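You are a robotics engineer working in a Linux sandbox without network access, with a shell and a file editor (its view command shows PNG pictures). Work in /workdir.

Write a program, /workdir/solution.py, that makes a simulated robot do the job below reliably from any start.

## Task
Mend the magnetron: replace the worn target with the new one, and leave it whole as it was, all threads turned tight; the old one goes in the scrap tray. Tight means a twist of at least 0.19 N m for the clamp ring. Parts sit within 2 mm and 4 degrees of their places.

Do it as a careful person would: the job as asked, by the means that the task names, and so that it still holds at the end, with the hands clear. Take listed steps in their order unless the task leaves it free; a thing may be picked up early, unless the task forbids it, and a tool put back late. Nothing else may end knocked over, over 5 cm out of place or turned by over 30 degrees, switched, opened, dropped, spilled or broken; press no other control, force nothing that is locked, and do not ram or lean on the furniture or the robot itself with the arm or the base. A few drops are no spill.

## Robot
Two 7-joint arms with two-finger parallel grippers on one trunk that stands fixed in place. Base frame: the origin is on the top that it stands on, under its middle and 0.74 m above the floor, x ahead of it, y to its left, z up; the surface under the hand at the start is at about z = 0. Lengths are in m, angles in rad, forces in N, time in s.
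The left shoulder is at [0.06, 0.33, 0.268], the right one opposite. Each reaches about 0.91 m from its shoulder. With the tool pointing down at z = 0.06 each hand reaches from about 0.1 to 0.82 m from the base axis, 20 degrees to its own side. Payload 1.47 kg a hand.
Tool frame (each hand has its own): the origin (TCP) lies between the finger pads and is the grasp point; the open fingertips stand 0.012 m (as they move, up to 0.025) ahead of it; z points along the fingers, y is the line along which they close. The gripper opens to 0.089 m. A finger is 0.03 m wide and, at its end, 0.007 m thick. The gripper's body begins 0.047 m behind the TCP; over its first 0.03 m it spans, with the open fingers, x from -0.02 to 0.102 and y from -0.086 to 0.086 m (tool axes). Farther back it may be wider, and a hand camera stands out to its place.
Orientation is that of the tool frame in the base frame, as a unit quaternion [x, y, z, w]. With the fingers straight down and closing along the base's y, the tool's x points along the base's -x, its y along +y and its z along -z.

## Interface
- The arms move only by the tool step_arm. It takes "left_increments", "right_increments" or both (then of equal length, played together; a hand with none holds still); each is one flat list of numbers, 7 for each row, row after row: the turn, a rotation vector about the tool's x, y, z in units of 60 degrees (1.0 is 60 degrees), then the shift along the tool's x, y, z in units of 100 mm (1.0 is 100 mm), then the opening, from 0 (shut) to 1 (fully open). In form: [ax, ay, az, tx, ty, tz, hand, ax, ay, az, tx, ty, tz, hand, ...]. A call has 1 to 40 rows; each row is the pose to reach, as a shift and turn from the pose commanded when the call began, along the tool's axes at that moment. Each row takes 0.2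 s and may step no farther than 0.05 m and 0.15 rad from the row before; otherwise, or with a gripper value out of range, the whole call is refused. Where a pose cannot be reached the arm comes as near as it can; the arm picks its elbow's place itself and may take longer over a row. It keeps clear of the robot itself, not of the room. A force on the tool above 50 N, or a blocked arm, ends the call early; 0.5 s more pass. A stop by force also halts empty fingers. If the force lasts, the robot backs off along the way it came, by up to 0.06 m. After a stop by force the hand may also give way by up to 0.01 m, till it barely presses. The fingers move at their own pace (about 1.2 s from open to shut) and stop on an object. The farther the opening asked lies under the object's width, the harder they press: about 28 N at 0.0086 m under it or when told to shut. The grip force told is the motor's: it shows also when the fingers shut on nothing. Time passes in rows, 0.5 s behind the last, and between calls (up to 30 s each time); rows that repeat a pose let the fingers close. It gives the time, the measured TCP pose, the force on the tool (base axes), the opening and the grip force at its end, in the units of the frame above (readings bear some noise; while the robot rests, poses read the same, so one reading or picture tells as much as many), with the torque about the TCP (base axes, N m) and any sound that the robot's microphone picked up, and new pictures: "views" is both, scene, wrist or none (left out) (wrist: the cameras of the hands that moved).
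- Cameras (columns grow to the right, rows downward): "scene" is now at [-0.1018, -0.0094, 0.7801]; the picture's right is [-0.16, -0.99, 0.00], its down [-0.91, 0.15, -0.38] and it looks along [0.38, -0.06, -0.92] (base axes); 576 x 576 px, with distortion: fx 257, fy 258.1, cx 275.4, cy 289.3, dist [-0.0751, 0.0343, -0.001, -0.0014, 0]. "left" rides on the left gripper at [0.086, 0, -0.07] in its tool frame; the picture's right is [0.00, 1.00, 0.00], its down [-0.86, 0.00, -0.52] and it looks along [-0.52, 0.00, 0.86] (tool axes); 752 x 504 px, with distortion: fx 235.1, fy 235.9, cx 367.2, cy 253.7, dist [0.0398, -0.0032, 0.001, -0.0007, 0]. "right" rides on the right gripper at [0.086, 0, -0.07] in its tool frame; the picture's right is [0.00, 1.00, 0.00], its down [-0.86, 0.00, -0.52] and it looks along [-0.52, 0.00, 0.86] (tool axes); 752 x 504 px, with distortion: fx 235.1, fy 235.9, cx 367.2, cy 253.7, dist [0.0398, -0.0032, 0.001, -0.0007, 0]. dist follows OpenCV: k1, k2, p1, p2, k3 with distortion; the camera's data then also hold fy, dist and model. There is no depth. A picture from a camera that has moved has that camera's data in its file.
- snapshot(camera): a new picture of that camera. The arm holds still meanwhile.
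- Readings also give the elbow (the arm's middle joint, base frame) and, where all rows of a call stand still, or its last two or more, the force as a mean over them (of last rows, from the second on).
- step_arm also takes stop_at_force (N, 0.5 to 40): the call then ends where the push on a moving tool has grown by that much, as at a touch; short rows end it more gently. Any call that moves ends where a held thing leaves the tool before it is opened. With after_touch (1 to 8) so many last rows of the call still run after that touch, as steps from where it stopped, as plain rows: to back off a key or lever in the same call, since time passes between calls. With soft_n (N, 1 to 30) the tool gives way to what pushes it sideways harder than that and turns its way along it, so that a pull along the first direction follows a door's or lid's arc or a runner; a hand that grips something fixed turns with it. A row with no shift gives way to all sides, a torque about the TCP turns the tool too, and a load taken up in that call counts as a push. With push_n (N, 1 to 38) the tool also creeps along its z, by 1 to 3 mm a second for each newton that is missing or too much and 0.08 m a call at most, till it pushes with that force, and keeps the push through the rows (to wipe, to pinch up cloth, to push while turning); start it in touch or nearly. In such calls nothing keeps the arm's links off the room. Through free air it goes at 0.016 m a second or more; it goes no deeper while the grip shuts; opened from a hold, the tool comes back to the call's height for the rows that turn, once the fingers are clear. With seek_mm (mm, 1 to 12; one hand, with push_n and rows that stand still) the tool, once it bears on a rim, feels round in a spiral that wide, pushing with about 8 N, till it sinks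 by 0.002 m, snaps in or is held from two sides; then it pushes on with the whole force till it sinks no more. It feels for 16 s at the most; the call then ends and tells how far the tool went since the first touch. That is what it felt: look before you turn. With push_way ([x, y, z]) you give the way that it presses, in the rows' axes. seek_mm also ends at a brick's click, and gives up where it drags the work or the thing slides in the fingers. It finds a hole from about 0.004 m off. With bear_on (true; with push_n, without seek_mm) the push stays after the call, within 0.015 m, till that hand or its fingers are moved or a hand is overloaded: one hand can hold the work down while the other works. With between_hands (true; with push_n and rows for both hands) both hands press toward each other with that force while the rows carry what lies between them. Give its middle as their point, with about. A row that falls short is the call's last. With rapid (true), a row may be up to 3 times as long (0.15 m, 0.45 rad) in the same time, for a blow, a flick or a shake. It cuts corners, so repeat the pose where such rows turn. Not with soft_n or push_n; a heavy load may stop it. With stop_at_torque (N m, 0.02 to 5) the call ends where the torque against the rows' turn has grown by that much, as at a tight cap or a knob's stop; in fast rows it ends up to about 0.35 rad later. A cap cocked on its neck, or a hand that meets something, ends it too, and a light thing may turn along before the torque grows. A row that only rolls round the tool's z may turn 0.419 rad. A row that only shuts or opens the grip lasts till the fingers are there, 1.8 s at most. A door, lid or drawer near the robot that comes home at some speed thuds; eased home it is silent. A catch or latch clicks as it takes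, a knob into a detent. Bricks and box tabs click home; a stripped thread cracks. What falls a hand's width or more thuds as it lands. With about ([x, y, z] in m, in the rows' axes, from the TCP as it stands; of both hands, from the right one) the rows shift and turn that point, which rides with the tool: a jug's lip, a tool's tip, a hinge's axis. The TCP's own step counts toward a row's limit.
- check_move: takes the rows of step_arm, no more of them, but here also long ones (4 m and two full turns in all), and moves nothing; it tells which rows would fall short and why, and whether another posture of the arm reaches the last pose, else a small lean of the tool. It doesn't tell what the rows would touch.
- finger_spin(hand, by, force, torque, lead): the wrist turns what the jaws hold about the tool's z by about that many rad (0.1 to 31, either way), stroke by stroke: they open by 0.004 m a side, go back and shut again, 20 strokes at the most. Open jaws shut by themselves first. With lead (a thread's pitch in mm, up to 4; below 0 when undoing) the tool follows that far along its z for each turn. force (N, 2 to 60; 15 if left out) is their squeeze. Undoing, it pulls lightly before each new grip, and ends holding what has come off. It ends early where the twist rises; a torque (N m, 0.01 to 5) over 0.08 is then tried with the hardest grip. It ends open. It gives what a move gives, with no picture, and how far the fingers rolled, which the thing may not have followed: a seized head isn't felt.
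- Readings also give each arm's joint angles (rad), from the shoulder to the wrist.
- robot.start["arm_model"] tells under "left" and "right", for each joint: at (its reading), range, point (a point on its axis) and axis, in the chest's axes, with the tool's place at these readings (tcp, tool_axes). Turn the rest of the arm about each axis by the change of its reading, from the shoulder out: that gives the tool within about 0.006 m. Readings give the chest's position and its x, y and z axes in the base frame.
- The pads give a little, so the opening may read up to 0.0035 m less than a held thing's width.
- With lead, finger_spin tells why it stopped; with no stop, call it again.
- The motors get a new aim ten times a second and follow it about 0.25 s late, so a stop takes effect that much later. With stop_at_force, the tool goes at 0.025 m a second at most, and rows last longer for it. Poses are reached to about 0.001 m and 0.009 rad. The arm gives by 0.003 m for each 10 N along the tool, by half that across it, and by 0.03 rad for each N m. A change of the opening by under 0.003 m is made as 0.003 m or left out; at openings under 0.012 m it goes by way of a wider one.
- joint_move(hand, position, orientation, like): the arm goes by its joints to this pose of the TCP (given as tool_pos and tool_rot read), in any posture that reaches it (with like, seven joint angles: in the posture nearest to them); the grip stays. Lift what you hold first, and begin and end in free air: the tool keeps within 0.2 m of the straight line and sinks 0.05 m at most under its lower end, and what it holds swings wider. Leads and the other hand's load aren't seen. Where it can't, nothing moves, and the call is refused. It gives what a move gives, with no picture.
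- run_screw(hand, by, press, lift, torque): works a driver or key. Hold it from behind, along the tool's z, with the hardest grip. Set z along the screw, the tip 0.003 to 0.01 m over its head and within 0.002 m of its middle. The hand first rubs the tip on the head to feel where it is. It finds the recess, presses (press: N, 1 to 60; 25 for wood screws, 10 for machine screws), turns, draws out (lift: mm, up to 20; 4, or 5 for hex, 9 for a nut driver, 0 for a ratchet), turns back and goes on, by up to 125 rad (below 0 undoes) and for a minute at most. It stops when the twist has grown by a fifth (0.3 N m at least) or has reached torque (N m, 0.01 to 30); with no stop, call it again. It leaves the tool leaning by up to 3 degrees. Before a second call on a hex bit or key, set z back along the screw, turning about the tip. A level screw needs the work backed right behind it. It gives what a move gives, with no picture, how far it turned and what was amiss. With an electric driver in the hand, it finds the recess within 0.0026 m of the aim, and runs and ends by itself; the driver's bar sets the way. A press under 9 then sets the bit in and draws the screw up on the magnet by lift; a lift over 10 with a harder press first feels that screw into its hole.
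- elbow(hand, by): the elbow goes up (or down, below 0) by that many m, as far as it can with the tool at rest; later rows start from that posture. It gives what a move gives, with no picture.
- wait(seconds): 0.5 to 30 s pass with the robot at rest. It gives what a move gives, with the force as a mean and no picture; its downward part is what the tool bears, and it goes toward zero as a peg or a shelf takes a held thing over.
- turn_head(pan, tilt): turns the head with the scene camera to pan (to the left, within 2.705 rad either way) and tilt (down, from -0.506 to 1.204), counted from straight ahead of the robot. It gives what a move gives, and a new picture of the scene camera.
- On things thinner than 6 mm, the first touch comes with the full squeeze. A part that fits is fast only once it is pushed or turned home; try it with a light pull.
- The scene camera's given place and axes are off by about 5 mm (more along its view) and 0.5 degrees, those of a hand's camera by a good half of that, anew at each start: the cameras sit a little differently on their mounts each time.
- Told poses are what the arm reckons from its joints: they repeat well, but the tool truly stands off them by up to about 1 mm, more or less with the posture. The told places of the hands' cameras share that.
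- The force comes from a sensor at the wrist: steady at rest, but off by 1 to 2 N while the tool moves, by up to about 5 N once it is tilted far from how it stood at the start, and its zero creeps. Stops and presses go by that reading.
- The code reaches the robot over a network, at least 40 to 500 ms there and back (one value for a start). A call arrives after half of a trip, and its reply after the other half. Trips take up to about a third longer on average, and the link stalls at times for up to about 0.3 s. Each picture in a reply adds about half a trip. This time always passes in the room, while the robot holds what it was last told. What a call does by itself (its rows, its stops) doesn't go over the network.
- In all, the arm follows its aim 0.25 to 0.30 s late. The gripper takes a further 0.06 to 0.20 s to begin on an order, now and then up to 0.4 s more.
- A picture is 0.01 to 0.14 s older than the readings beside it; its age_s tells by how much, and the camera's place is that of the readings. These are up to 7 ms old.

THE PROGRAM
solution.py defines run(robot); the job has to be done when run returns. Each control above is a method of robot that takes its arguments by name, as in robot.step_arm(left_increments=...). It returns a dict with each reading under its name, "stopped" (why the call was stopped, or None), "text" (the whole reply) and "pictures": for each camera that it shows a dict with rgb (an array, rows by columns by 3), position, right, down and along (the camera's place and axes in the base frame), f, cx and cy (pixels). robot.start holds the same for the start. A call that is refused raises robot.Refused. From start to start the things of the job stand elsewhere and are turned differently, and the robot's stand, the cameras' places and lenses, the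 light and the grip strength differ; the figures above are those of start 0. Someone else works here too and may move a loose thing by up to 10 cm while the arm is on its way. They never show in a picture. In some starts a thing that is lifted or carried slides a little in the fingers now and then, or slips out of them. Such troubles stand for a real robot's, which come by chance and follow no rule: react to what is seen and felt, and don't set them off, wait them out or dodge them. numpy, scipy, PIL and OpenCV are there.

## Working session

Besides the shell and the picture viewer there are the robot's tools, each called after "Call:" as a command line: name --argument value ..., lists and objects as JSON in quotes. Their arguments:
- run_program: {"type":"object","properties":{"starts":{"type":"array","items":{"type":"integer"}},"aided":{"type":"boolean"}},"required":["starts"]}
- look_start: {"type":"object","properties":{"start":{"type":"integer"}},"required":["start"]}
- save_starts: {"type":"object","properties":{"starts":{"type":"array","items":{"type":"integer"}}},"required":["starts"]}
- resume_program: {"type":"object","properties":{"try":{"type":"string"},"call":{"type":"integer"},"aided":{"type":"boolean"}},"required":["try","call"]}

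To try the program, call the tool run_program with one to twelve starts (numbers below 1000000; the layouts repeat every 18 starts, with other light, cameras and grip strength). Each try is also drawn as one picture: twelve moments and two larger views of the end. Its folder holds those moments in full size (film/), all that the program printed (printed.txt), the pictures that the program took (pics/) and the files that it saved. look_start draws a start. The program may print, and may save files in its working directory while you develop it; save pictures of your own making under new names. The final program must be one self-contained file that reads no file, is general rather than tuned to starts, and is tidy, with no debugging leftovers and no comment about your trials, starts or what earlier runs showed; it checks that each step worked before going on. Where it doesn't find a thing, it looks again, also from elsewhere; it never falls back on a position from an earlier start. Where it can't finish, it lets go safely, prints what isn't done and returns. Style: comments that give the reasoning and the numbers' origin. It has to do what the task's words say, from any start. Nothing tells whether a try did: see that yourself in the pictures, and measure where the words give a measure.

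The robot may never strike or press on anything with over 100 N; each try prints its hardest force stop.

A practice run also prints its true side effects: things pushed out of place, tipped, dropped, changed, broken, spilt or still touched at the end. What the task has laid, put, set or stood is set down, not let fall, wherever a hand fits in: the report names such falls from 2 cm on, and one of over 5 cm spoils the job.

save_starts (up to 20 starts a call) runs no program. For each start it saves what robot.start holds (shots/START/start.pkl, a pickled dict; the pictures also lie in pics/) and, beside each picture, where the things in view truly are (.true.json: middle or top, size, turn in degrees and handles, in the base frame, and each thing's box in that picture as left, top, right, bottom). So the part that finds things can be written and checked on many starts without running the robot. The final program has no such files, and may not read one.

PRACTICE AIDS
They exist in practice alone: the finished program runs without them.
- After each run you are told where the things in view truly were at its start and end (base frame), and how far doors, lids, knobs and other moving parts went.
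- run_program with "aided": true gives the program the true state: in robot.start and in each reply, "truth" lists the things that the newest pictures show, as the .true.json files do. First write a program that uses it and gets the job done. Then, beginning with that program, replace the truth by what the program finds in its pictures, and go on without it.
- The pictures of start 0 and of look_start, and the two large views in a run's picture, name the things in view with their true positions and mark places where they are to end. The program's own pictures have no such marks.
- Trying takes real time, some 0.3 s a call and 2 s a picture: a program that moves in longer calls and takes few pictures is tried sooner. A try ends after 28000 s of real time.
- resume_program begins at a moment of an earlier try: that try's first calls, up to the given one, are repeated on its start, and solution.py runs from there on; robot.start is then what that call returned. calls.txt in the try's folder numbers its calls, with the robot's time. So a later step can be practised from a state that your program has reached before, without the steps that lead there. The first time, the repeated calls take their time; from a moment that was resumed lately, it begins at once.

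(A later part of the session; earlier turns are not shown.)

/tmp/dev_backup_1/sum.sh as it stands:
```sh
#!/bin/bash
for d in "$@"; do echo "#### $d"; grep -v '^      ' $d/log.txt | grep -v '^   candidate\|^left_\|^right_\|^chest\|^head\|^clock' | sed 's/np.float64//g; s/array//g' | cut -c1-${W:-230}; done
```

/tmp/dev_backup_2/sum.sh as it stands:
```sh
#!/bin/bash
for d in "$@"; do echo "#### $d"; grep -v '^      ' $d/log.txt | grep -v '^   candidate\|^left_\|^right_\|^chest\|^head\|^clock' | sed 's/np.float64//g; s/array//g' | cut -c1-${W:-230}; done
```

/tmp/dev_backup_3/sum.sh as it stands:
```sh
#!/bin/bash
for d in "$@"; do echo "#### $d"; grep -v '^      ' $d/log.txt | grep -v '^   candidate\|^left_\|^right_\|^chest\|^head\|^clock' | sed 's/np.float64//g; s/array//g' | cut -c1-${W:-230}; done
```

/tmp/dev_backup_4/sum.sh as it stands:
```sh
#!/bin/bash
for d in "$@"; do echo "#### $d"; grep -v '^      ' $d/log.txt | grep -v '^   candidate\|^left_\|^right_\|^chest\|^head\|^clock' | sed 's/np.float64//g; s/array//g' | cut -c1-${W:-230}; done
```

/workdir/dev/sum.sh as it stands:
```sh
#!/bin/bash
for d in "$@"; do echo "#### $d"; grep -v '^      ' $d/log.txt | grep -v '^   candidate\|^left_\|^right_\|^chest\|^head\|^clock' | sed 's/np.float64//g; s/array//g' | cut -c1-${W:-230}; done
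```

```bash
cd /workdir && W=260 dev/sum.sh runs/022_start18 | grep -v 'measure\|hold \[\|^leaflet\|^found\|^axis\|^bias'
```

```text
#### runs/022_start18
== [('shield', 'mh'), ('clamp ring', 'mh'), ('worn target', 'm'), ('new target', '')]
tray 0.9984588027000427 [0.19  0.148 0.   ] 0.0 TRUE@-9 [0.19, 0.14, 0.011] yaw -90.0 tilt 0
== [('shield', 'mh'), ('clamp ring', 'mh'), ('worn target', 'm'), ('new target', '')]
   sight shield 0.63 [319.3 -79.2  22.1] tilt 1 to 154 TRUE@0 [0.32, -0.08, 0.025] yaw -165.0 tilt 0
== [('shield', ''), ('clamp ring', 'mh'), ('worn target', 'm'), ('new target', '')]
ring free after 3.0000000000000004
FAULT clamp ring at [211.7 -56.4 154.9]
!! TROUBLE Lost('the clamp ring slipped out of the fingers') TRUE@0 [0.26, -0.003, 0.01] yaw -81.0 tilt 178
== [('shield', ''), ('clamp ring', 'l'), ('worn target', 'm'), ('new target', '')]
   guesses [([260.2, 4.0, 9.0], 0.81, -1), ([259.3, 4.1, 9.0], 0.8, -1)] TRUE@0 [0.26, -0.003, 0.009] yaw -81.0 tilt 180
   sight clamp ring 0.50 [262.2  -1.7   9.2] tilt 179 to 51 TRUE@0 [0.26, -0.003, 0.009] yaw -81.0 tilt 180
== [('shield', ''), ('clamp ring', 'a'), ('worn target', 'm'), ('new target', '')]
   plan left cost 0.5 [263.4   3.7  28.5] [ 75.  30. -60.] width 0.049 True
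   sight clamp ring 0.76 [259.8  -2.5   7.2] tilt 180 to -110 TRUE@0 [0.26, -0.003, 0.009] yaw -81.0 tilt 180
   sight clamp ring 0.63 [260.2  -2.8   8. ] tilt 179 to -97 TRUE@0 [0.26, -0.003, 0.009] yaw -81.0 tilt 180
   sight clamp ring 0.87 [323.2  23.4  23.7] tilt 90 to -45 TRUE@0 [0.323, 0.024, 0.025] yaw -135.0 tilt 90
== [('shield', ''), ('clamp ring', 'a'), ('worn target', 'm'), ('new target', '')]
   plan left cost 3.0 [323.2  23.3  35.1] [-45.   0.   0.] width 0.049 True
   sight clamp ring 0.59 [323.6  22.7  23. ] tilt 91 to -45 TRUE@0 [0.323, 0.024, 0.025] yaw -135.0 tilt 90
   sight clamp ring 0.47 [323.7  23.   24. ] tilt 90 to -45 TRUE@0 [0.323, 0.024, 0.025] yaw -135.0 tilt 90
   sight clamp ring 0.65 [322.2  21.3  23.1] tilt 91 to -45 TRUE@0 [0.321, 0.022, 0.025] yaw -135.0 tilt 90
== [('shield', ''), ('clamp ring', 'a'), ('worn target', 'm'), ('new target', '')]
   plan left cost 3.0 [322.5  21.   35.1] [-45.   0.   0.] width 0.049 True
   sight clamp ring 0.51 [322.6  20.9  23.6] tilt 91 to -45 TRUE@0 [0.321, 0.022, 0.025] yaw -135.0 tilt 90
   sight clamp ring 0.46 [321.7  21.7  23.3] tilt 90 to -45 TRUE@0 [0.321, 0.022, 0.025] yaw -135.0 tilt 90
   sight clamp ring 0.62 [316.   15.2  22.6] tilt 91 to -45 TRUE@0 [0.316, 0.016, 0.025] yaw -135.0 tilt 90
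== [('shield', ''), ('clamp ring', 'a'), ('worn target', 'm'), ('new target', '')]
   plan left cost 3.0 [316.5  14.7  35.1] [-45.   0.   0.] width 0.049 True
   sight clamp ring 0.52 [316.4  15.2  23.1] tilt 91 to -44 TRUE@0 [0.316, 0.016, 0.025] yaw -135.0 tilt 90
   sight clamp ring 0.50 [316.4  15.2  23.6] tilt 90 to -44 TRUE@0 [0.316, 0.016, 0.025] yaw -135.0 tilt 90
   sight clamp ring 0.62 [318.4  17.4  23. ] tilt 91 to -46 TRUE@0 [0.318, 0.019, 0.025] yaw -135.0 tilt 90
== [('shield', ''), ('clamp ring', 'a'), ('worn target', 'm'), ('new target', '')]
   plan left cost 3.0 [318.8  17.   35.1] [-46.   0.   0.] width 0.049 True
   sight clamp ring 0.49 [318.8  17.3  23.8] tilt 91 to -44 TRUE@0 [0.318, 0.019, 0.025] yaw -135.0 tilt 90
   sight clamp ring 0.48 [318.1  17.9  23.3] tilt 90 to -45 TRUE@0 [0.318, 0.019, 0.025] yaw -135.0 tilt 90
   sight clamp ring 0.36 [322.5  22.2  22.9] tilt 90 to -44 TRUE@0 [0.322, 0.023, 0.025] yaw -134.0 tilt 90
!! TROUBLE Lost('the clamp ring is not where it was') TRUE@0 [0.322, 0.023, 0.025] yaw -134.0 tilt 90
== [('shield', ''), ('clamp ring', 'la'), ('worn target', 'm'), ('new target', '')]
   guesses [([332.7, 31.6, 9.0], 0.43, 1), ([329.5, 35.0, 24.5], 0.36, 0)] TRUE@0 [0.322, 0.023, 0.025] yaw -134.0 tilt 90
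   sight clamp ring 0.77 [323.4  23.5  24. ] tilt 90 to 135 TRUE@0 [0.322, 0.023, 0.025] yaw -134.0 tilt 90
== [('shield', ''), ('clamp ring', 'a'), ('worn target', 'm'), ('new target', '')]
   plan left cost 1.0 [308.7  37.7  29.4] [-45. -60.  30.] width 0.049 True
   sight clamp ring 0.85 [322.   21.9  24.1] tilt 90 to -45 TRUE@0 [0.322, 0.023, 0.025] yaw -134.0 tilt 90
!! TROUBLE Trouble('the clamp ring has been moved') 
== [('shield', ''), ('clamp ring', 'a'), ('worn target', 'm'), ('new target', '')]
   plan left cost 4.3 [322.   21.9  37.3] [45.  0.  0.] width 0.018 True
   sight clamp ring 0.77 [323.6  24.1  24.5] tilt 90 to -44 TRUE@0 [0.322, 0.023, 0.025] yaw -134.0 tilt 90
   sight clamp ring 0.82 [323.2  24.   24.6] tilt 90 to -44 TRUE@0 [0.322, 0.023, 0.025] yaw -134.0 tilt 90
   sight clamp ring 0.80 [318.5  20.2  23.5] tilt 91 to -46 TRUE@0 [0.318, 0.019, 0.025] yaw -135.0 tilt 90
== [('shield', ''), ('clamp ring', 'a'), ('worn target', 'm'), ('new target', '')]
   plan left cost 3.2 [318.6  20.3  37.3] [44.  0.  0.] width 0.018 True
   sight clamp ring 0.79 [318.8  20.4  23.8] tilt 91 to -45 TRUE@0 [0.318, 0.019, 0.025] yaw -135.0 tilt 90
   sight clamp ring 0.80 [318.6  20.4  24.4] tilt 91 to -45 TRUE@0 [0.318, 0.019, 0.025] yaw -135.0 tilt 90
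   sight clamp ring 0.73 [321.3  21.7  23.4] tilt 88 to -44 TRUE@0 [0.32, 0.021, 0.025] yaw -135.0 tilt 90
== [('shield', ''), ('clamp ring', 'a'), ('worn target', 'm'), ('new target', '')]
   plan left cost 3.1 [321.5  21.9  37.3] [46.  0.  0.] width 0.018 True
   sight clamp ring 0.80 [320.3  22.4  23.4] tilt 92 to -46 TRUE@0 [0.32, 0.021, 0.025] yaw -135.0 tilt 90
   sight clamp ring 0.79 [320.8  22.3  23.4] tilt 91 to -46 TRUE@0 [0.32, 0.021, 0.025] yaw -135.0 tilt 90
   sight clamp ring 0.80 [312.5  14.1  23.6] tilt 92 to -46 TRUE@0 [0.312, 0.013, 0.025] yaw 45.0 tilt 90
== [('shield', ''), ('clamp ring', 'a'), ('worn target', 'm'), ('new target', '')]
   plan left cost 3.4 [312.6  14.2  37.3] [44.  0.  0.] width 0.018 True
   sight clamp ring 0.74 [312.7  14.4  23.9] tilt 92 to -46 TRUE@0 [0.312, 0.013, 0.025] yaw 45.0 tilt 90
   sight clamp ring 0.81 [312.9  14.1  23.8] tilt 90 to -45 TRUE@0 [0.312, 0.013, 0.025] yaw 45.0 tilt 90
   sight clamp ring 0.80 [321.   22.5  22.7] tilt 92 to -46 TRUE@0 [0.321, 0.021, 0.025] yaw -135.0 tilt 90
== [('shield', ''), ('clamp ring', 'a'), ('worn target', 'm'), ('new target', '')]
   plan left cost 3.2 [321.5  23.   37.3] [44.  0.  0.] width 0.018 True
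   sight clamp ring 0.79 [321.7  22.9  24.3] tilt 91 to -46 TRUE@0 [0.321, 0.021, 0.025] yaw -135.0 tilt 90
   sight clamp ring 0.84 [322.   22.9  24.8] tilt 91 to -45 TRUE@0 [0.321, 0.021, 0.025] yaw -135.0 tilt 90
   sight clamp ring 0.73 [322.8  23.8  24.1] tilt 91 to -45 TRUE@0 [0.322, 0.022, 0.025] yaw -135.0 tilt 90
== [('shield', ''), ('clamp ring', 'a'), ('worn target', 'm'), ('new target', '')]
   plan left cost 3.1 [322.7  23.6  37.3] [45.  0.  0.] width 0.018 True
   sight clamp ring 0.77 [322.4  23.7  23.5] tilt 92 to -46 TRUE@0 [0.322, 0.022, 0.025] yaw -135.0 tilt 90
   sight clamp ring 0.80 [323.7  23.5  24.6] tilt 89 to -44 TRUE@0 [0.322, 0.022, 0.025] yaw -135.0 tilt 90
   sight clamp ring 0.31 [299.   -0.6  19.1] tilt 89 to -48 TRUE@0 [0.283, -0.015, 0.025] yaw 45.0 tilt 90
!! TROUBLE Lost('the clamp ring is not where it was') TRUE@0 [0.283, -0.015, 0.025] yaw 45.0 tilt 90
== [('shield', ''), ('clamp ring', 'la'), ('worn target', 'm'), ('new target', '')]
   guesses [([292.4, -4.1, 9.0], 0.46, 1), ([290.8, -4.1, 24.5], 0.33, 0)] TRUE@0 [0.283, -0.015, 0.025] yaw 45.0 tilt 90
   sight clamp ring 0.69 [283.5 -15.7  22.4] tilt 91 to -45 TRUE@0 [0.283, -0.015, 0.025] yaw 45.0 tilt 90
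== [('shield', ''), ('clamp ring', 'a'), ('worn target', 'm'), ('new target', '')]
   plan left cost 4.0 [284.4 -15.6  35.1] [-45.   0.   0.] width 0.049 True
   sight clamp ring 0.56 [284.1 -16.6  23. ] tilt 92 to -45 TRUE@0 [0.283, -0.015, 0.025] yaw 45.0 tilt 90
   sight clamp ring 0.47 [284.3 -16.5  24. ] tilt 90 to -45 TRUE@0 [0.283, -0.015, 0.025] yaw 45.0 tilt 90
   sight clamp ring 0.56 [322.6  21.6  23.2] tilt 91 to -44 TRUE@0 [0.322, 0.023, 0.025] yaw 45.0 tilt 90
== [('shield', ''), ('clamp ring', 'a'), ('worn target', 'm'), ('new target', '')]
   plan left cost 4.6 [322.8  21.4  37.3] [46.  0.  0.] width 0.018 True
   sight clamp ring 0.77 [322.7  23.9  23.8] tilt 91 to -45 TRUE@0 [0.322, 0.023, 0.025] yaw 45.0 tilt 90
   sight clamp ring 0.84 [322.4  23.5  24. ] tilt 90 to -45 TRUE@0 [0.322, 0.023, 0.025] yaw 45.0 tilt 90
   sight clamp ring 0.78 [308.3  10.1  23.6] tilt 91 to -46 TRUE@0 [0.307, 0.009, 0.025] yaw 45.0 tilt 90
== [('shield', ''), ('clamp ring', 'a'), ('worn target', 'm'), ('new target', '')]
   plan left cost 3.6 [308.4  10.2  37.3] [44.  0.  0.] width 0.018 True
   sight clamp ring 0.78 [308.5  10.4  24.1] tilt 91 to -46 TRUE@0 [0.307, 0.009, 0.025] yaw 45.0 tilt 90
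   sight clamp ring 0.80 [309.1  10.6  24.7] tilt 91 to -45 TRUE@0 [0.307, 0.009, 0.025] yaw 45.0 tilt 90
   sight clamp ring 0.80 [326.1  27.9  23.8] tilt 92 to -46 TRUE@0 [0.325, 0.026, 0.025] yaw 45.0 tilt 90
== [('shield', ''), ('clamp ring', 'a'), ('worn target', 'm'), ('new target', '')]
   plan left cost 3.2 [326.2  27.9  37.3] [-136.    0.    0.] width 0.018 False
   plan left cost 3.6 [326.2  27.9  37.3] [44.  0.  0.] width 0.018 True
   sight clamp ring 0.80 [325.7  27.7  23.8] tilt 93 to -47 TRUE@0 [0.325, 0.026, 0.025] yaw 45.0 tilt 90
   sight clamp ring 0.84 [327.   27.7  24.5] tilt 90 to -45 TRUE@0 [0.325, 0.026, 0.025] yaw 45.0 tilt 90
   sight clamp ring 0.64 [344.5  43.4  29.3] tilt 88 to -43 TRUE@0 [0.342, 0.042, 0.025] yaw 45.0 tilt 90
== [('shield', ''), ('clamp ring', 'a'), ('worn target', 'm'), ('new target', '')]
   plan left cost 3.2 [343.1  41.9  37.3] [-133.    0.    0.] width 0.018 True
   sight clamp ring 0.71 [340.1  40.9  24.3] tilt 92 to -44 TRUE@0 [0.342, 0.042, 0.025] yaw 45.0 tilt 90
   sight clamp ring 0.75 [340.1  40.   26.1] tilt 89 to -45 TRUE@0 [0.342, 0.042, 0.025] yaw 45.0 tilt 90
   sight clamp ring 0.86 [320.7  42.5  24.8] tilt 90 to -30 TRUE@0 [0.322, 0.045, 0.025] yaw 60.0 tilt 90
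== [('shield', ''), ('clamp ring', 'a'), ('worn target', 'm'), ('new target', '')]
   plan left cost 3.2 [321.1  43.1  37.3] [60.  0.  0.] width 0.018 False
   plan left cost 3.2 [321.1  43.1  37.3] [-120.    0.    0.] width 0.018 True
   sight clamp ring 0.77 [320.7  42.9  24.5] tilt 91 to -29 TRUE@0 [0.322, 0.045, 0.025] yaw 60.0 tilt 90
   sight clamp ring 0.87 [320.7  42.1  25.7] tilt 90 to -30 TRUE@0 [0.322, 0.045, 0.025] yaw 60.0 tilt 90
   sight clamp ring 0.78 [321.2  41.8  25.5] tilt 88 to -30 TRUE@0 [0.322, 0.044, 0.025] yaw 60.0 tilt 90
== [('shield', ''), ('clamp ring', 'a'), ('worn target', 'm'), ('new target', '')]
   plan left cost 3.2 [321.7  42.6  37.3] [60.  0.  0.] width 0.018 False
   plan left cost 3.2 [321.7  42.6  37.3] [-120.    0.    0.] width 0.018 True
   sight clamp ring 0.84 [320.9  42.   25.3] tilt 89 to -29 TRUE@0 [0.322, 0.044, 0.025] yaw 60.0 tilt 90
   sight clamp ring 0.82 [320.5  41.9  25.6] tilt 90 to -29 TRUE@0 [0.322, 0.044, 0.025] yaw 60.0 tilt 90
   sight clamp ring 0.76 [318.7  37.8  24.6] tilt 89 to -30 TRUE@0 [0.32, 0.04, 0.025] yaw 60.0 tilt 90
== [('shield', ''), ('clamp ring', 'a'), ('worn target', 'm'), ('new target', '')]
   plan left cost 3.2 [319.   38.3  37.3] [60.  0.  0.] width 0.018 True
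   sight clamp ring 0.80 [319.8  41.3  23.6] tilt 91 to -31 TRUE@0 [0.32, 0.04, 0.025] yaw 60.0 tilt 90
   sight clamp ring 0.81 [320.5  41.3  24.1] tilt 90 to -30 TRUE@0 [0.32, 0.04, 0.025] yaw 60.0 tilt 90
   sight clamp ring 0.79 [325.5  46.8  24.2] tilt 91 to -46 TRUE@0 [0.325, 0.045, 0.025] yaw 45.0 tilt 90
== [('shield', ''), ('clamp ring', 'a'), ('worn target', 'm'), ('new target', '')]
   plan left cost 3.2 [325.3  46.6  37.3] [-136.    0.    0.] width 0.018 False
   plan left cost 3.6 [325.3  46.6  37.3] [44.  0.  0.] width 0.018 True
   sight clamp ring 0.78 [325.3  46.7  23.7] tilt 92 to -47 TRUE@0 [0.325, 0.045, 0.025] yaw 45.0 tilt 90
   sight clamp ring 0.75 [326.   46.6  24.5] tilt 90 to -46 TRUE@0 [0.325, 0.045, 0.025] yaw 45.0 tilt 90
   sight clamp ring 0.80 [323.6  45.1  24.6] tilt 91 to -46 TRUE@0 [0.322, 0.043, 0.025] yaw -135.0 tilt 90
== [('shield', ''), ('clamp ring', 'a'), ('worn target', 'm'), ('new target', '')]
   plan left cost 3.2 [323.2  44.7  37.3] [-136.    0.    0.] width 0.018 False
   plan left cost 3.7 [323.2  44.7  37.3] [44.  0.  0.] width 0.018 True
   sight clamp ring 0.78 [322.5  44.6  23. ] tilt 92 to -46 TRUE@0 [0.322, 0.043, 0.025] yaw -135.0 tilt 90
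   sight clamp ring 0.76 [323.4  44.3  24.2] tilt 89 to -44 TRUE@0 [0.322, 0.043, 0.025] yaw -135.0 tilt 90
   sight clamp ring 0.78 [322.6  43.3  24.4] tilt 89 to -44 TRUE@0 [0.321, 0.042, 0.025] yaw -135.0 tilt 90
== [('shield', ''), ('clamp ring', 'a'), ('worn target', 'm'), ('new target', '')]
   plan left cost 3.1 [322.4  43.   37.3] [46.  0.  0.] width 0.018 True
   sight clamp ring 0.74 [322.   43.8  24.4] tilt 92 to -46 TRUE@0 [0.321, 0.042, 0.025] yaw -135.0 tilt 90
   sight clamp ring 0.79 [322.1  42.7  23.7] tilt 89 to -44 TRUE@0 [0.321, 0.042, 0.025] yaw -135.0 tilt 90
   sight clamp ring 0.83 [292.3  13.6  24. ] tilt 89 to -45 TRUE@0 [0.291, 0.012, 0.025] yaw 45.0 tilt 90
== [('shield', ''), ('clamp ring', 'a'), ('worn target', 'm'), ('new target', '')]
   plan left cost 3.1 [292.1  13.4  37.3] [45.  0.  0.] width 0.018 True
   sight clamp ring 0.78 [292.   13.8  24.1] tilt 91 to -46 TRUE@0 [0.291, 0.012, 0.025] yaw 45.0 tilt 90
   sight clamp ring 0.82 [292.6  13.5  24.6] tilt 89 to -44 TRUE@0 [0.291, 0.012, 0.025] yaw 45.0 tilt 90
   sight clamp ring 0.41 [297.5   0.2  14.2] tilt 90 to -49 TRUE@0 [0.293, -0.006, 0.025] yaw 45.0 tilt 90
!! TROUBLE Lost('the clamp ring is not where it was') TRUE@0 [0.293, -0.006, 0.025] yaw 45.0 tilt 90
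== [('shield', ''), ('clamp ring', 'la'), ('worn target', 'm'), ('new target', '')]
   guesses [([303.1, 4.2, 9.0], 0.47, 1), ([300.7, 4.1, 9.0], 0.44, 1)] TRUE@0 [0.293, -0.006, 0.025] yaw 45.0 tilt 90
   sight clamp ring 0.62 [294.1  -5.9  22.9] tilt 91 to -46 TRUE@0 [0.293, -0.006, 0.025] yaw 45.0 tilt 90
== [('shield', ''), ('clamp ring', 'a'), ('worn target', 'm'), ('new target', '')]
   plan left cost 4.0 [294.6  -5.9  35.1] [-46.   0.   0.] width 0.049 True
   sight clamp ring 0.62 [294.5  -7.1  23.3] tilt 91 to -45 TRUE@0 [0.293, -0.006, 0.025] yaw 45.0 tilt 90
   sight clamp ring 0.51 [293.7  -6.7  23.9] tilt 90 to -46 TRUE@0 [0.293, -0.006, 0.025] yaw 45.0 tilt 90
   sight clamp ring 0.56 [322.7  22.3  22.5] tilt 91 to -45 TRUE@0 [0.322, 0.023, 0.025] yaw 46.0 tilt 90
== [('shield', ''), ('clamp ring', 'a'), ('worn target', 'm'), ('new target', '')]
   plan left cost 4.6 [323.2  21.7  37.3] [45.  0.  0.] width 0.018 True
   sight clamp ring 0.78 [322.8  24.3  23.1] tilt 91 to -45 TRUE@0 [0.322, 0.023, 0.025] yaw 46.0 tilt 90
   sight clamp ring 0.85 [323.4  24.1  24.1] tilt 90 to -44 TRUE@0 [0.322, 0.023, 0.025] yaw 46.0 tilt 90
   sight clamp ring 0.76 [319.   20.5  23.9] tilt 92 to -46 TRUE@0 [0.318, 0.019, 0.025] yaw 45.0 tilt 90
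== [('shield', ''), ('clamp ring', 'a'), ('worn target', 'm'), ('new target', '')]
   plan left cost 3.3 [319.   20.5  37.3] [44.  0.  0.] width 0.018 True
   sight clamp ring 0.77 [319.   20.2  23.5] tilt 91 to -46 TRUE@0 [0.318, 0.019, 0.025] yaw 45.0 tilt 90
   sight clamp ring 0.80 [319.9  20.   24.5] tilt 89 to -44 TRUE@0 [0.318, 0.019, 0.025] yaw 45.0 tilt 90
   sight clamp ring 0.76 [328.8  31.4  23.6] tilt 92 to -46 TRUE@0 [0.328, 0.029, 0.025] yaw 45.0 tilt 90
== [('shield', ''), ('clamp ring', 'a'), ('worn target', 'm'), ('new target', '')]
   plan left cost 3.2 [329.   31.5  37.3] [-136.    0.    0.] width 0.018 False
   plan left cost 3.7 [329.   31.5  37.3] [44.  0.  0.] width 0.018 True
   sight clamp ring 0.73 [329.2  31.7  25. ] tilt 92 to -47 TRUE@0 [0.328, 0.029, 0.025] yaw 45.0 tilt 90
   sight clamp ring 0.81 [329.3  30.7  24.1] tilt 90 to -45 TRUE@0 [0.328, 0.029, 0.025] yaw 45.0 tilt 90
   sight clamp ring 0.43 [292.6   9.7  18.9] tilt 84 to -43 TRUE@0 [0.283, 0.004, 0.025] yaw -135.0 tilt 90
!! TROUBLE Lost('the clamp ring is not where it was') TRUE@0 [0.283, 0.004, 0.025] yaw -135.0 tilt 90
== [('shield', ''), ('clamp ring', 'la'), ('worn target', 'm'), ('new target', '')]
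   guesses [([292.4, 12.4, 9.0], 0.43, 1), ([292.4, 19.3, 9.0], 0.34, 1), ([290.8, 16.5, 24.5], 0.32, 0), ([290.8, 18.5, 24.5], 0.3, 0)] TRUE@0 [0.283, 0.004, 0.025] yaw -135.0 tilt 90
   sight clamp ring 0.74 [284.6   4.5  24.1] tilt 91 to 136 TRUE@0 [0.283, 0.004, 0.025] yaw -135.0 tilt 90
== [('shield', ''), ('clamp ring', 'a'), ('worn target', 'm'), ('new target', '')]
   plan left cost 1.0 [269.9  18.6  29.4] [-44. -60.  30.] width 0.049 True
   sight clamp ring 0.82 [283.2   3.4  23.3] tilt 90 to -45 TRUE@0 [0.283, 0.004, 0.025] yaw -135.0 tilt 90
!! TROUBLE Trouble('the clamp ring has been moved') 
== [('shield', ''), ('clamp ring', 'a'), ('worn target', 'm'), ('new target', '')]
   plan left cost 4.4 [283.2   3.5  37.3] [45.  0.  0.] width 0.018 True
   sight clamp ring 0.77 [283.1   5.5  23.3] tilt 92 to -47 TRUE@0 [0.283, 0.004, 0.025] yaw -135.0 tilt 90
   sight clamp ring 0.74 [284.3   5.3  24.1] tilt 89 to -45 TRUE@0 [0.283, 0.004, 0.025] yaw -135.0 tilt 90
   sight clamp ring 0.76 [321.4  22.3  24.3] tilt 92 to -46 TRUE@0 [0.321, 0.021, 0.025] yaw -135.0 tilt 90
== [('shield', ''), ('clamp ring', 'a'), ('worn target', 'm'), ('new target', '')]
   plan left cost 3.1 [321.3  22.1  37.3] [44.  0.  0.] width 0.018 True
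   sight clamp ring 0.79 [322.5  22.4  25.2] tilt 90 to -45 TRUE@0 [0.321, 0.021, 0.025] yaw -135.0 tilt 90
   sight clamp ring 0.88 [321.7  21.6  24.1] tilt 90 to -45 TRUE@0 [0.321, 0.021, 0.025] yaw -135.0 tilt 90
   sight clamp ring 0.83 [299.2   1.   23.6] tilt 92 to -46 TRUE@0 [0.299, 0.0, 0.025] yaw -135.0 tilt 90
== [('shield', ''), ('clamp ring', 'a'), ('worn target', 'm'), ('new target', '')]
   plan left cost 3.9 [299.4   1.2  35.1] [-46.   0.   0.] width 0.049 True
   sight clamp ring 0.60 [299.9  -1.5  23.2] tilt 91 to -45 TRUE@0 [0.299, 0.0, 0.025] yaw -135.0 tilt 90
   sight clamp ring 0.53 [299.8  -1.1  23.7] tilt 90 to -45 TRUE@0 [0.299, 0.0, 0.025] yaw -135.0 tilt 90
   sight clamp ring 0.35 [315.3  15.2  23.1] tilt 90 to -44 TRUE@0 [0.315, 0.016, 0.025] yaw -134.0 tilt 90
!! TROUBLE Lost('the clamp ring is not where it was') TRUE@0 [0.315, 0.016, 0.025] yaw -134.0 tilt 90
```

```bash
cd /workdir && grep -B9 "TROUBLE Lost('the worn" runs/022_start21/log.txt | grep -v '      check' | cut -c1-260; ls runs/022_start30/pics runs/022_start30/*.pkl
```

```text
      #181 t=375.8 l [149.  199.8 157.3] e [-0.8 -0.4 -0.1] yaw -30 tilt [ 0. -0.] F [-0.2  0.4  0. ] Tz 0.0 op 0.0561 0.0 {'stop_at_force': 6}
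      #182 t=376.7 l [149.1 199.8 157.3] e [-0.7 -0.4 -0.1] yaw -30 tilt [ 0. -0.] F [-0.2  0.3  0.1] Tz 0.0 op 0.0561 0.0 {'stop_at_force': 6}
      #183 t=378.2 l [150.2 200.1 144.7] e [ 0.4 -0.1 -0.3] yaw -30 tilt [ 0. -0.] F [-0.2 -0.3  0.2] Tz 0.0 op 0.0561 0.0 {'stop_at_force': 5}
      #184 t=380.6 l [150.1 200.1 144.7] e [ 0.3 -0.1 -0.3] yaw -30 tilt [-0.  -0.1] F [0.  0.2 0.7] Tz -0.01 op 0.0375 27.8 
      #185 t=382.5 l [149.9 200.3 161.1] e [0.1 0.1 0.1] yaw -30 tilt [-0.  -0.1] F [-0.2 -0.2 -0.9] Tz -0.01 op 0.0375 28.5  HELD worn target [-0.3 -0.7 22.1] tilt 0
FAULT worn target at [235.3 382.2 113.5]
      #188 t=385.9 l [197.3 460.3  91.7] e [-1.1  0.1  0. ] yaw 30 tilt [ 0.1 -0.2] F [ 0.2  0.  -0.3] Tz -0.01 op 0.0468 0.1  HELD worn target [-25.6 133.1  87.2] tilt 180
!! TROUBLE Lost('the worn target slipped out of the fingers') TRUE@0 [0.242, 0.332, 0.005] yaw 58.0 tilt 180
--
      #211 t=424.8 r [241.1 335.2  42.4] e [-0.3  0.7  0.6] yaw 90 tilt [0.1 0.1] F [-0.2 -0.3 -0.3] Tz 0.01 op 0.0564 0.1 {'stop_at_force': 6}
      #212 t=425.7 r [241.2 335.2  42.4] e [-0.2  0.7  0.6] yaw 90 tilt [0.1 0.1] F [ 0.  -0.5 -0.1] Tz 0.01 op 0.0564 0.1 {'views': 'wrist'}
   sight worn target 0.91 [241.6 332.1   2.4] tilt 3 to 111 TRUE@0 [0.242, 0.332, 0.005] yaw 58.0 tilt 180
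      #213 t=427.3 r [241.8 334.8  40.9] e [ 0.2  0.6 -0.4] yaw 90 tilt [0.1 0.1] F [ 0.  -0.6  0. ] Tz 0.0 op 0.0564 0.1 {'stop_at_force': 6}
      #214 t=428.8 r [241.7 333.6  26.7] e [ 0.1 -0.6 -0.3] yaw 90 tilt [0.1 0.1] F [-0.1 -0.3 -0.5] Tz 0.0 op 0.0564 0.0 {'stop_at_force': 5}
      #215 t=430.8 r [241.8 333.8  27.1] e [ 0.2 -0.4  0.1] yaw 90 tilt [0.1 0.1] F [-0.3 -0.4 -0.1] Tz 0.0 op 0.0381 28.2 
      #216 t=432.7 r [241.8 334.7  43.5] e [0.2 0.5 0.5] yaw 90 tilt [0.1 0.1] F [-0.1  0.  -1.5] Tz -0.01 op 0.0381 27.5  HELD worn target [-2.7  0.2 22.5] tilt 180
      #218 t=434.6 r [260.8 216.5  69.3] e [-18.9 117.  -17.4] yaw 75 tilt [0.1 0.1] F [ 0.1 -0.1 -0.4] Tz -0.01 op 0.0 22.6  HELD worn target [ 76.  -30.8  64.4] tilt 180 stopped in row 5 (right hand): the held thing left the tool; the commanded pose is now t
!! TROUBLE Lost('the worn target slipped out of the fingers') TRUE@0 [0.251, 0.298, 0.005] yaw 55.0 tilt 180
--
      #283 t=526.6 l [279.2  98.7  39.5] e [0.4 0.6 0.1] yaw -60 tilt [ 0.2 -0.1] F [ 0.   0.  -0.1] Tz 0.01 op 0.0555 0.1 {'stop_at_force': 6}
      #284 t=527.5 l [279.5  98.9  39.6] e [0.7 0.8 0.2] yaw -60 tilt [ 0.2 -0.1] F [-0.4 -0.1  0. ] Tz 0.02 op 0.0555 0.1 {'views': 'wrist'}
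   sight worn target 0.92 [277.9  99.6   3. ] tilt 3 to -98 TRUE@0 [0.279, 0.098, 0.005] yaw 70.0 tilt 180
      #285 t=528.7 l [278.5  98.7  39.7] e [ 0.2 -0.2  0.3] yaw -60 tilt [ 0.2 -0.1] F [-0.3 -0.3 -0.2] Tz 0.02 op 0.0555 0.1 {'stop_at_force': 6}
      #286 t=530.2 l [278.8  99.3  27.1] e [0.5 0.4 0.1] yaw -60 tilt [-0.3 -0.1] F [-0.2 -0.1  0.1] Tz 0.01 op 0.0555 0.2 {'stop_at_force': 5}
      #287 t=532.9 l [277.8  99.2  27.4] e [-0.5  0.3  0.4] yaw -60 tilt [-0.2 -0.1] F [-0.1 -0.3  0.3] Tz 0.01 op 0.0375 26.8 
      #288 t=534.9 l [278.   99.1  42.8] e [-0.3  0.2 -0.2] yaw -60 tilt [-0.2 -0.1] F [-0.2 -0.1 -1. ] Tz 0.01 op 0.0375 26.7  HELD worn target [ 0.9  0.4 22.8] tilt 180
      #290 t=537.7 l [245.1 242.5  78.7] e [  47.2 -217.4  -13.4] yaw -24 tilt [-0.3  0.1] F [-0.8 -0.3 -0.1] Tz 0.01 op 0.0015 1.0  HELD worn target [22.8 47.4 73.6] tilt 180 stopped in row 6 (left hand): the held thing left the tool; the commanded pose is no
!! TROUBLE Lost('the worn target slipped out of the fingers') TRUE@0 [0.246, 0.19, 0.005] yaw 127.0 tilt 180
runs/022_start30/dump_032.pkl
runs/022_start30/dump_034.pkl
runs/022_start30/dump_055.pkl
runs/022_start30/dump_082.pkl

runs/022_start30/pics:
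000_left.json
000_left.png
000_right.json
000_right.png
000_scene.json
000_scene.png
004_left.json
004_left.png
010_right.json
010_right.png
014_scene.json
014_scene.png
037_left.json
037_left.png
040_left.json
040_left.png
067_left.json
067_left.png
090_scene.json
090_scene.png
100_left.json
100_left.png
114_scene.json
114_scene.png
121_left.json
121_left.png
```

```bash
cd /workdir && W=200 dev/sum.sh runs/022_start22 runs/022_start23 runs/022_start26 | grep -v 'measure\|hold \[\|^leaflet\|^found\|^axis\|^bias\|^==\|offered\|gap\|^tray'
```

```text
#### runs/022_start22
   sight shield 0.71 [279.7  60.7  22.5] tilt 2 to -156 TRUE@0 [0.28, 0.06, 0.025] yaw -15.0 tilt 0
ring free after 3.0000000000000004
   sight clamp ring 0.75 [299.9 -79.3   5.7] tilt 0 to -137 TRUE@0 [0.3, -0.08, 0.009] yaw 41.0 tilt 0
   plan left cost 2.2 [150.  200.2 145.2] [-30.   0.   0.] width 0.038 True
   sight worn target 0.90 [196.5 456.4   1.8] tilt 2 to -113 TRUE@0 [0.197, 0.46, 0.009] yaw -30.0 tilt 0
   plan right cost 0.7 [137.  -32.5  46. ] [45.  0.  0.] width 0.038 True
   sight new target 0.93 [136.9 -36.   19.3] tilt 1 to -42 TRUE@0 [0.137, -0.037, 0.023] yaw -70.0 tilt 0
   sight new target 0.90 [137.2 -35.9  21.4] tilt 2 to -109 TRUE@0 [0.137, -0.037, 0.023] yaw -70.0 tilt 0
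FAULT new target at [148.3 166.6 171.7]
!! TROUBLE Lost('the new target slipped out of the fingers') TRUE@0 [0.144, 0.036, 0.005] yaw -13.0 tilt 180
   guesses [([140.0, 40.0, 5.0], 0.92, 1), ([139.7, 40.0, 5.0], 0.92, 1), ([186.3, 413.7, 5.0], 0.26, 1), ([185.4, 413.7, 19.0], 0.25, 0)] TRUE@0 [0.144, 0.036, 0.005] yaw -13.0 tilt 180
   sight new target 0.86 [144.9  35.4   1.3] tilt 5 to -71 TRUE@0 [0.144, 0.036, 0.005] yaw -13.0 tilt 180
   plan right cost 2.5 [146.1  40.2  27.2] [90.  0.  0.] width 0.038 True
   sight new target 0.91 [144.2  35.9   0.8] tilt 5 to 110 TRUE@0 [0.144, 0.036, 0.005] yaw -13.0 tilt 180
   sight new target 0.95 [144.2  35.2   1.7] tilt 5 to 92 TRUE@0 [0.144, 0.036, 0.005] yaw -13.0 tilt 180
   sight new target 0.93 [ 376.7 -180.5   -0.8] tilt 5 to 12 TRUE@0 [0.377, -0.181, 0.005] yaw -88.0 tilt 180
   plan right cost 0.0 [ 380.8 -179.5   28.9] [15.  0.  0.] width 0.038 True
   sight new target 0.87 [ 377.8 -180.2    0.2] tilt 4 to 15 TRUE@0 [0.377, -0.181, 0.005] yaw -88.0 tilt 180
   sight new target 0.80 [ 378.7 -180.3    3. ] tilt 2 to 24 TRUE@0 [0.377, -0.181, 0.005] yaw -88.0 tilt 180
   sought [ 0.3 -0.8 -2.2] [0.4 0.8 0.6]
   pushes [3.1 5.4 4.9 8. ]
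   plan right cost 0.0 [301.2 -78.6  25.7] [30.  0.  0.] width 0.049 True
   sight clamp ring 0.79 [300.  -79.4   5.8] tilt 1 to -92 TRUE@0 [0.3, -0.08, 0.009] yaw 41.0 tilt 0
   sight clamp ring 0.81 [300.8 -79.2   8.3] tilt 2 to -144 TRUE@0 [0.3, -0.08, 0.009] yaw 41.0 tilt 0
   sought [-0.4  0.1  2.6] [0.6 0.5 0.5]
   turned 2.666666666666667 TRUE@0 [0.15, 0.2, 0.121] yaw -16.0 tilt 0
   twist 0.30000000000000004 TRUE@0 [0.15, 0.2, 0.121] yaw -24.0 tilt 0
   plan right cost 0.0 [280.5  61.1  41.3] [30.  0.  0.] width 0.058 True
   sight shield 0.73 [281.9  61.9  24.2] tilt 0 to 49 TRUE@0 [0.28, 0.06, 0.025] yaw -15.0 tilt 0
   sight shield 0.61 [281.8  61.8  24.5] tilt 0 to 46 TRUE@0 [0.28, 0.06, 0.025] yaw -15.0 tilt 0
   sought [ 0.6 -1.7  2.7] [ 1.4 -0.1 -1. ]
   shield proud by 1.1
   pressed [ 0.3 -1.9 17.4] True
   shield proud by -0.1
#### runs/022_start23
FAULT shield at [287.5 108.3 113. ]
!! TROUBLE Lost('the shield slipped out of the fingers') TRUE@0 [0.322, 0.112, 0.025] yaw -23.0 tilt 0
   guesses [([330.1, 109.9, 25.0], 0.7, 1), ([158.4, 200.0, 80.0], 0.53, -1), ([180.6, 214.6, 25.0], 0.5, -1), ([179.1, 214.3, 25.0], 0.49, -1), ([185.2, 220.3, 25.0], 0.46, -1), ([330.1, 100.2, 25.0]
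   sight shield 0.79 [321.8 111.9  23. ] tilt 1 to -163 TRUE@0 [0.322, 0.112, 0.025] yaw -23.0 tilt 0
   plan right cost 0.3 [322.9 111.9  41.2] [180.   0.   0.] width 0.058 True
   sight shield 0.79 [322.1 111.3  23.9] tilt 0 to 121 TRUE@0 [0.322, 0.112, 0.025] yaw -23.0 tilt 0
   sight shield 0.76 [322.5 111.5  23.8] tilt 1 to 10 TRUE@0 [0.322, 0.112, 0.025] yaw -23.0 tilt 0
   sight shield 0.79 [299.2 100.5  23.3] tilt 0 to -132 TRUE@0 [0.299, 0.101, 0.025] yaw -174.0 tilt 0
ring free after 3.0000000000000004
FAULT clamp ring at [202.3 140.4 160.9]
!! TROUBLE Lost('the clamp ring slipped out of the fingers') TRUE@0 [0.222, 0.098, 0.009] yaw 113.0 tilt 180
   guesses [([230.2, 94.7, 9.0], 0.8, -1), ([230.1, 100.2, 9.0], 0.67, -1), ([219.3, 94.5, 9.0], 0.54, 1), ([219.4, 100.6, 9.0], 0.39, 1)] TRUE@0 [0.222, 0.098, 0.009] yaw 113.0 tilt 180
   sight clamp ring 0.75 [223.1  97.2   8.5] tilt 178 to -94 TRUE@0 [0.222, 0.098, 0.009] yaw 113.0 tilt 180
   plan right cost 4.8 [223.3  97.1  25.6] [-45.   0.   0.] width 0.049 True
   sight clamp ring 0.76 [223.3  97.1   9. ] tilt 178 to -93 TRUE@0 [0.222, 0.098, 0.009] yaw 113.0 tilt 180
   sight clamp ring 0.77 [223.   97.9   9.4] tilt 180 to 68 TRUE@0 [0.222, 0.098, 0.009] yaw 113.0 tilt 180
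   sight clamp ring 0.60 [380.3 -59.1   7.2] tilt 179 to -44 TRUE@0 [0.38, -0.059, 0.009] yaw -172.0 tilt 180
   plan right cost 0.1 [371.4 -61.3  25.3] [ 15. -60.  30.] width 0.049 True
   sight clamp ring 0.75 [382.1 -57.3  11.6] tilt 167 to 58 TRUE@0 [0.38, -0.059, 0.009] yaw -172.0 tilt 180
   sight clamp ring 0.74 [382.1 -58.5  10.7] tilt 171 to -9 TRUE@0 [0.38, -0.059, 0.009] yaw -172.0 tilt 180
   sight clamp ring 0.49 [378.5 -57.7  23. ] tilt 90 to 90 TRUE@0 [0.379, -0.059, 0.025] yaw 0.0 tilt 90
   plan right cost 0.6 [378.4 -41.4  33.6] [ 90.  30. -60.] width 0.049 False
   plan right cost 0.7 [378.4 -38.3  29.4] [-90. -60.  30.] width 0.049 True
   sight clamp ring 0.78 [378.1 -59.4  24.8] tilt 91 to 90 TRUE@0 [0.379, -0.059, 0.025] yaw 0.0 tilt 90
   sight clamp ring 0.78 [378.1 -58.9  25.4] tilt 90 to 90 TRUE@0 [0.379, -0.059, 0.025] yaw 0.0 tilt 90
   sight clamp ring 0.79 [380.2 -60.5   8. ] tilt 0 to 152 TRUE@0 [0.381, -0.062, 0.009] yaw -56.0 tilt 0
   plan left cost 2.2 [149.4 200.  145.1] [-30.   0.   0.] width 0.038 True
   sight worn target 0.83 [198.7 459.6  -0.5] tilt 0 to -40 TRUE@0 [0.203, 0.461, 0.009] yaw -30.0 tilt 0
   plan right cost 0.7 [215.6 -30.5  46. ] [45.  0.  0.] width 0.038 True
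   sight new target 0.93 [211.7 -32.4  20.4] tilt 1 to 43 TRUE@0 [0.212, -0.032, 0.023] yaw -84.0 tilt 0
   sight new target 0.88 [211.9 -32.4  21.5] tilt 0 to -172 TRUE@0 [0.212, -0.032, 0.023] yaw -84.0 tilt 0
   sought [ 0.1 -0.7 -1.1] [0.5 0.7 0. ]
   pushes [3.7 4.3 4.4 7.6]
   plan right cost 0.0 [380.3 -60.8  25.8] [30.  0.  0.] width 0.049 True
   sight clamp ring 0.90 [380.3 -62.1   7.3] tilt 2 to -151 TRUE@0 [0.381, -0.062, 0.009] yaw -56.0 tilt 0
   sight clamp ring 0.79 [380.2 -62.8   8.2] tilt 1 to -148 TRUE@0 [0.381, -0.062, 0.009] yaw -56.0 tilt 0
   sought [-0.4  0.7  2.6] [0.4 1.3 0.3]
   turned 2.666666666666667 TRUE@0 [0.15, 0.2, 0.121] yaw -115.0 tilt 0
   twist 0.31 TRUE@0 [0.15, 0.2, 0.121] yaw -123.0 tilt 0
   plan right cost 0.0 [299.7 100.7  41.4] [30.  0.  0.] width 0.058 True
   sight shield 0.03 [289.4 114.2  33.2] tilt 2 to 87 TRUE@0 [0.286, 0.171, 0.025] yaw -173.0 tilt 0
!! TROUBLE Lost('the shield is not where it was') TRUE@0 [0.286, 0.171, 0.025] yaw -173.0 tilt 0
   guesses [([295.0, 170.0, 25.0], 0.71, 1), ([299.6, 170.2, 25.0], 0.6, 1), ([158.4, 200.0, 80.0], 0.57, 1), ([179.1, 219.1, 25.0], 0.52, 1), ([180.6, 219.4, 25.0], 0.52, 1), ([180.3, 220.3, 25.0], 0
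   sight shield 0.77 [287.8 170.4  24.6] tilt 1 to -178 TRUE@0 [0.286, 0.171, 0.025] yaw -173.0 tilt 0
   plan right cost 0.1 [287.9 170.4  41.2] [0. 0. 0.] width 0.058 True
   sight shield 0.73 [288.  170.8  24.7] tilt 1 to -170 TRUE@0 [0.286, 0.171, 0.025] yaw -173.0 tilt 0
   sight shield 0.77 [288.  170.4  25.3] tilt 1 to 168 TRUE@0 [0.286, 0.171, 0.025] yaw -173.0 tilt 0
   sight shield 0.73 [299.9 100.8  24.5] tilt 1 to -149 TRUE@0 [0.299, 0.101, 0.025] yaw -142.0 tilt 0
   plan right cost 0.0 [299.9 100.8  41.6] [60.  0.  0.] width 0.058 True
   sight shield 0.76 [299.6 101.3  24.2] tilt 1 to -128 TRUE@0 [0.299, 0.101, 0.025] yaw -142.0 tilt 0
   sight shield 0.77 [299.8 101.4  24.8] tilt 1 to -113 TRUE@0 [0.299, 0.101, 0.025] yaw -142.0 tilt 0
   sought [ 1.2 -1.9  2.5] [2.2 1.2 2.6]
   shield proud by 0.8
   pressed [ 1.2 -3.  11.8] True
   shield proud by 0.1
#### runs/022_start26
   sight shield 0.66 [359.1  40.   21. ] tilt 0 to -156 TRUE@0 [0.361, 0.039, 0.025] yaw -165.0 tilt 0
ring free after 3.0000000000000004
   sight clamp ring 0.84 [ 300.3 -120.     6.4] tilt 1 to -164 TRUE@0 [0.3, -0.12, 0.009] yaw -108.0 tilt 0
   plan left cost 1.5 [ 149.7 -200.5  145.1] [-45.   0.   0.] width 0.038 True
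FAULT worn target at [172.  -78.3 134. ]
!! TROUBLE Lost('the worn target slipped out of the fingers') TRUE@0 [0.173, -0.084, 0.005] yaw -68.0 tilt 0
   guesses [([174.5, -80.0, 5.0], 0.84, 1), ([180.4, -80.0, 5.0], 0.75, 1), ([184.9, -19.2, 19.0], 0.75, 0), ([174.1, -18.9, 19.0], 0.72, 0), ([175.3, -20.1, 19.0], 0.7, 0), ([174.1, -20.4, 19.0], 0.6
   sight worn target 0.93 [172.8 -83.1   2.5] tilt 3 to 71 TRUE@0 [0.173, -0.084, 0.005] yaw -68.0 tilt 0
   plan right cost 2.0 [175.4 -74.9  27.1] [75.  0.  0.] width 0.038 True
   sight worn target 0.90 [168.6 -86.    3.1] tilt 5 to -102 TRUE@0 [0.173, -0.084, 0.005] yaw -68.0 tilt 0
   sight worn target 0.83 [168.7 -86.    2.5] tilt 2 to 52 TRUE@0 [0.173, -0.084, 0.005] yaw -68.0 tilt 0
FAULT worn target at [222.6  -8.3  66.3]
!! TROUBLE Lost('the worn target slipped out of the fingers') TRUE@0 [0.221, -0.073, 0.005] yaw 87.0 tilt 180
   guesses [([225.0, -70.0, 5.0], 0.89, 1), ([219.6, -70.2, 5.0], 0.83, 1), ([184.9, -19.2, 19.0], 0.71, 0), ([214.3, -19.5, 19.0], 0.67, 0), ([174.1, -18.9, 19.0], 0.66, 0), ([213.7, -20.1, 19.0], 0.
   sight worn target 0.96 [221.3 -73.2   1.8] tilt 2 to 31 TRUE@0 [0.221, -0.073, 0.005] yaw 87.0 tilt 180
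   plan left cost 0.7 [222.9 -72.2  27.1] [75.  0.  0.] width 0.038 True
   sight worn target 0.94 [220.7 -73.1   1.6] tilt 4 to 78 TRUE@0 [0.221, -0.073, 0.005] yaw 87.0 tilt 180
   sight worn target 0.87 [221.2 -72.5   3.6] tilt 2 to 65 TRUE@0 [0.221, -0.073, 0.005] yaw 87.0 tilt 180
   sight worn target 0.94 [398.6 160.4   1.6] tilt 4 to -60 TRUE@0 [0.398, 0.161, 0.005] yaw -33.0 tilt 180
   plan left cost 0.1 [400.2 158.9  28.4] [-45.   0.   0.] width 0.038 True
   sight worn target 0.93 [398.1 160.6   1.3] tilt 4 to -47 TRUE@0 [0.398, 0.161, 0.005] yaw -33.0 tilt 180
   sight worn target 0.90 [398.2 159.9   3.4] tilt 3 to -64 TRUE@0 [0.398, 0.161, 0.005] yaw -33.0 tilt 180
   sight worn target 0.90 [193.6  44.3   6.1] tilt 3 to -9 TRUE@0 [0.193, 0.044, 0.009] yaw 11.0 tilt 180
!! TROUBLE Trouble('the new target is out of reach') 
   plan right cost 3.7 [ 239.2 -427.9   46. ] [-15.   0.   0.] width 0.038 True
   sight new target 0.98 [ 233.6 -428.6   19.6] tilt 2 to -96 TRUE@0 [0.236, -0.433, 0.023] yaw -70.0 tilt 0
   sight new target 0.86 [ 232.7 -429.2   20.2] tilt 1 to 161 TRUE@0 [0.236, -0.433, 0.023] yaw -70.0 tilt 0
   sight new target 0.95 [ 318.4 -218.1    0.8] tilt 5 to 57 TRUE@0 [0.324, -0.217, 0.005] yaw -10.0 tilt 0
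   plan left cost 0.7 [ 320.4 -216.2   28.8] [-60.   0.   0.] width 0.038 True
   sight new target 0.93 [ 324.2 -218.8    3.7] tilt 2 to -52 TRUE@0 [0.324, -0.217, 0.005] yaw -10.0 tilt 0
   sight new target 0.88 [ 323.9 -219.     4.3] tilt 2 to -60 TRUE@0 [0.324, -0.217, 0.005] yaw -10.0 tilt 0
   sought [ 0.1  0.9 -0.2] [ 0.5 -1.   0.9]
   pushes [2.7 8.6 2.8 4. ]
   plan left cost 0.0 [ 301.2 -120.5   25.6] [-30.   0.   0.] width 0.049 True
   sight clamp ring 0.84 [ 300.2 -120.     6.9] tilt 1 to 153 TRUE@0 [0.3, -0.12, 0.009] yaw -108.0 tilt 0
   sight clamp ring 0.77 [ 300.3 -120.1    7.9] tilt 0 to 162 TRUE@0 [0.3, -0.12, 0.009] yaw -108.0 tilt 0
   sought [ 0.1 -0.7  2.9] [-0.1  0.6  1. ]
   turned 2.666666666666667 TRUE@0 [0.15, -0.2, 0.121] yaw -29.0 tilt 0
   twist 0.29 TRUE@0 [0.15, -0.2, 0.121] yaw -40.0 tilt 0
   plan left cost 0.0 [360.6  39.1  41.2] [-30.   0.   0.] width 0.058 True
   sight shield 0.68 [360.9  38.5  22.8] tilt 0 to -131 TRUE@0 [0.361, 0.039, 0.025] yaw -165.0 tilt 0
   sight shield 0.68 [362.5  37.7  24.9] tilt 1 to 169 TRUE@0 [0.361, 0.039, 0.025] yaw -165.0 tilt 0
   sought [1.4 2.3 2.8] [-2.  -1.5  3.4]
   shield proud by 1.3
   pressed [-0.6  6.3 20.6] True
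   shield proud by 0.0
```

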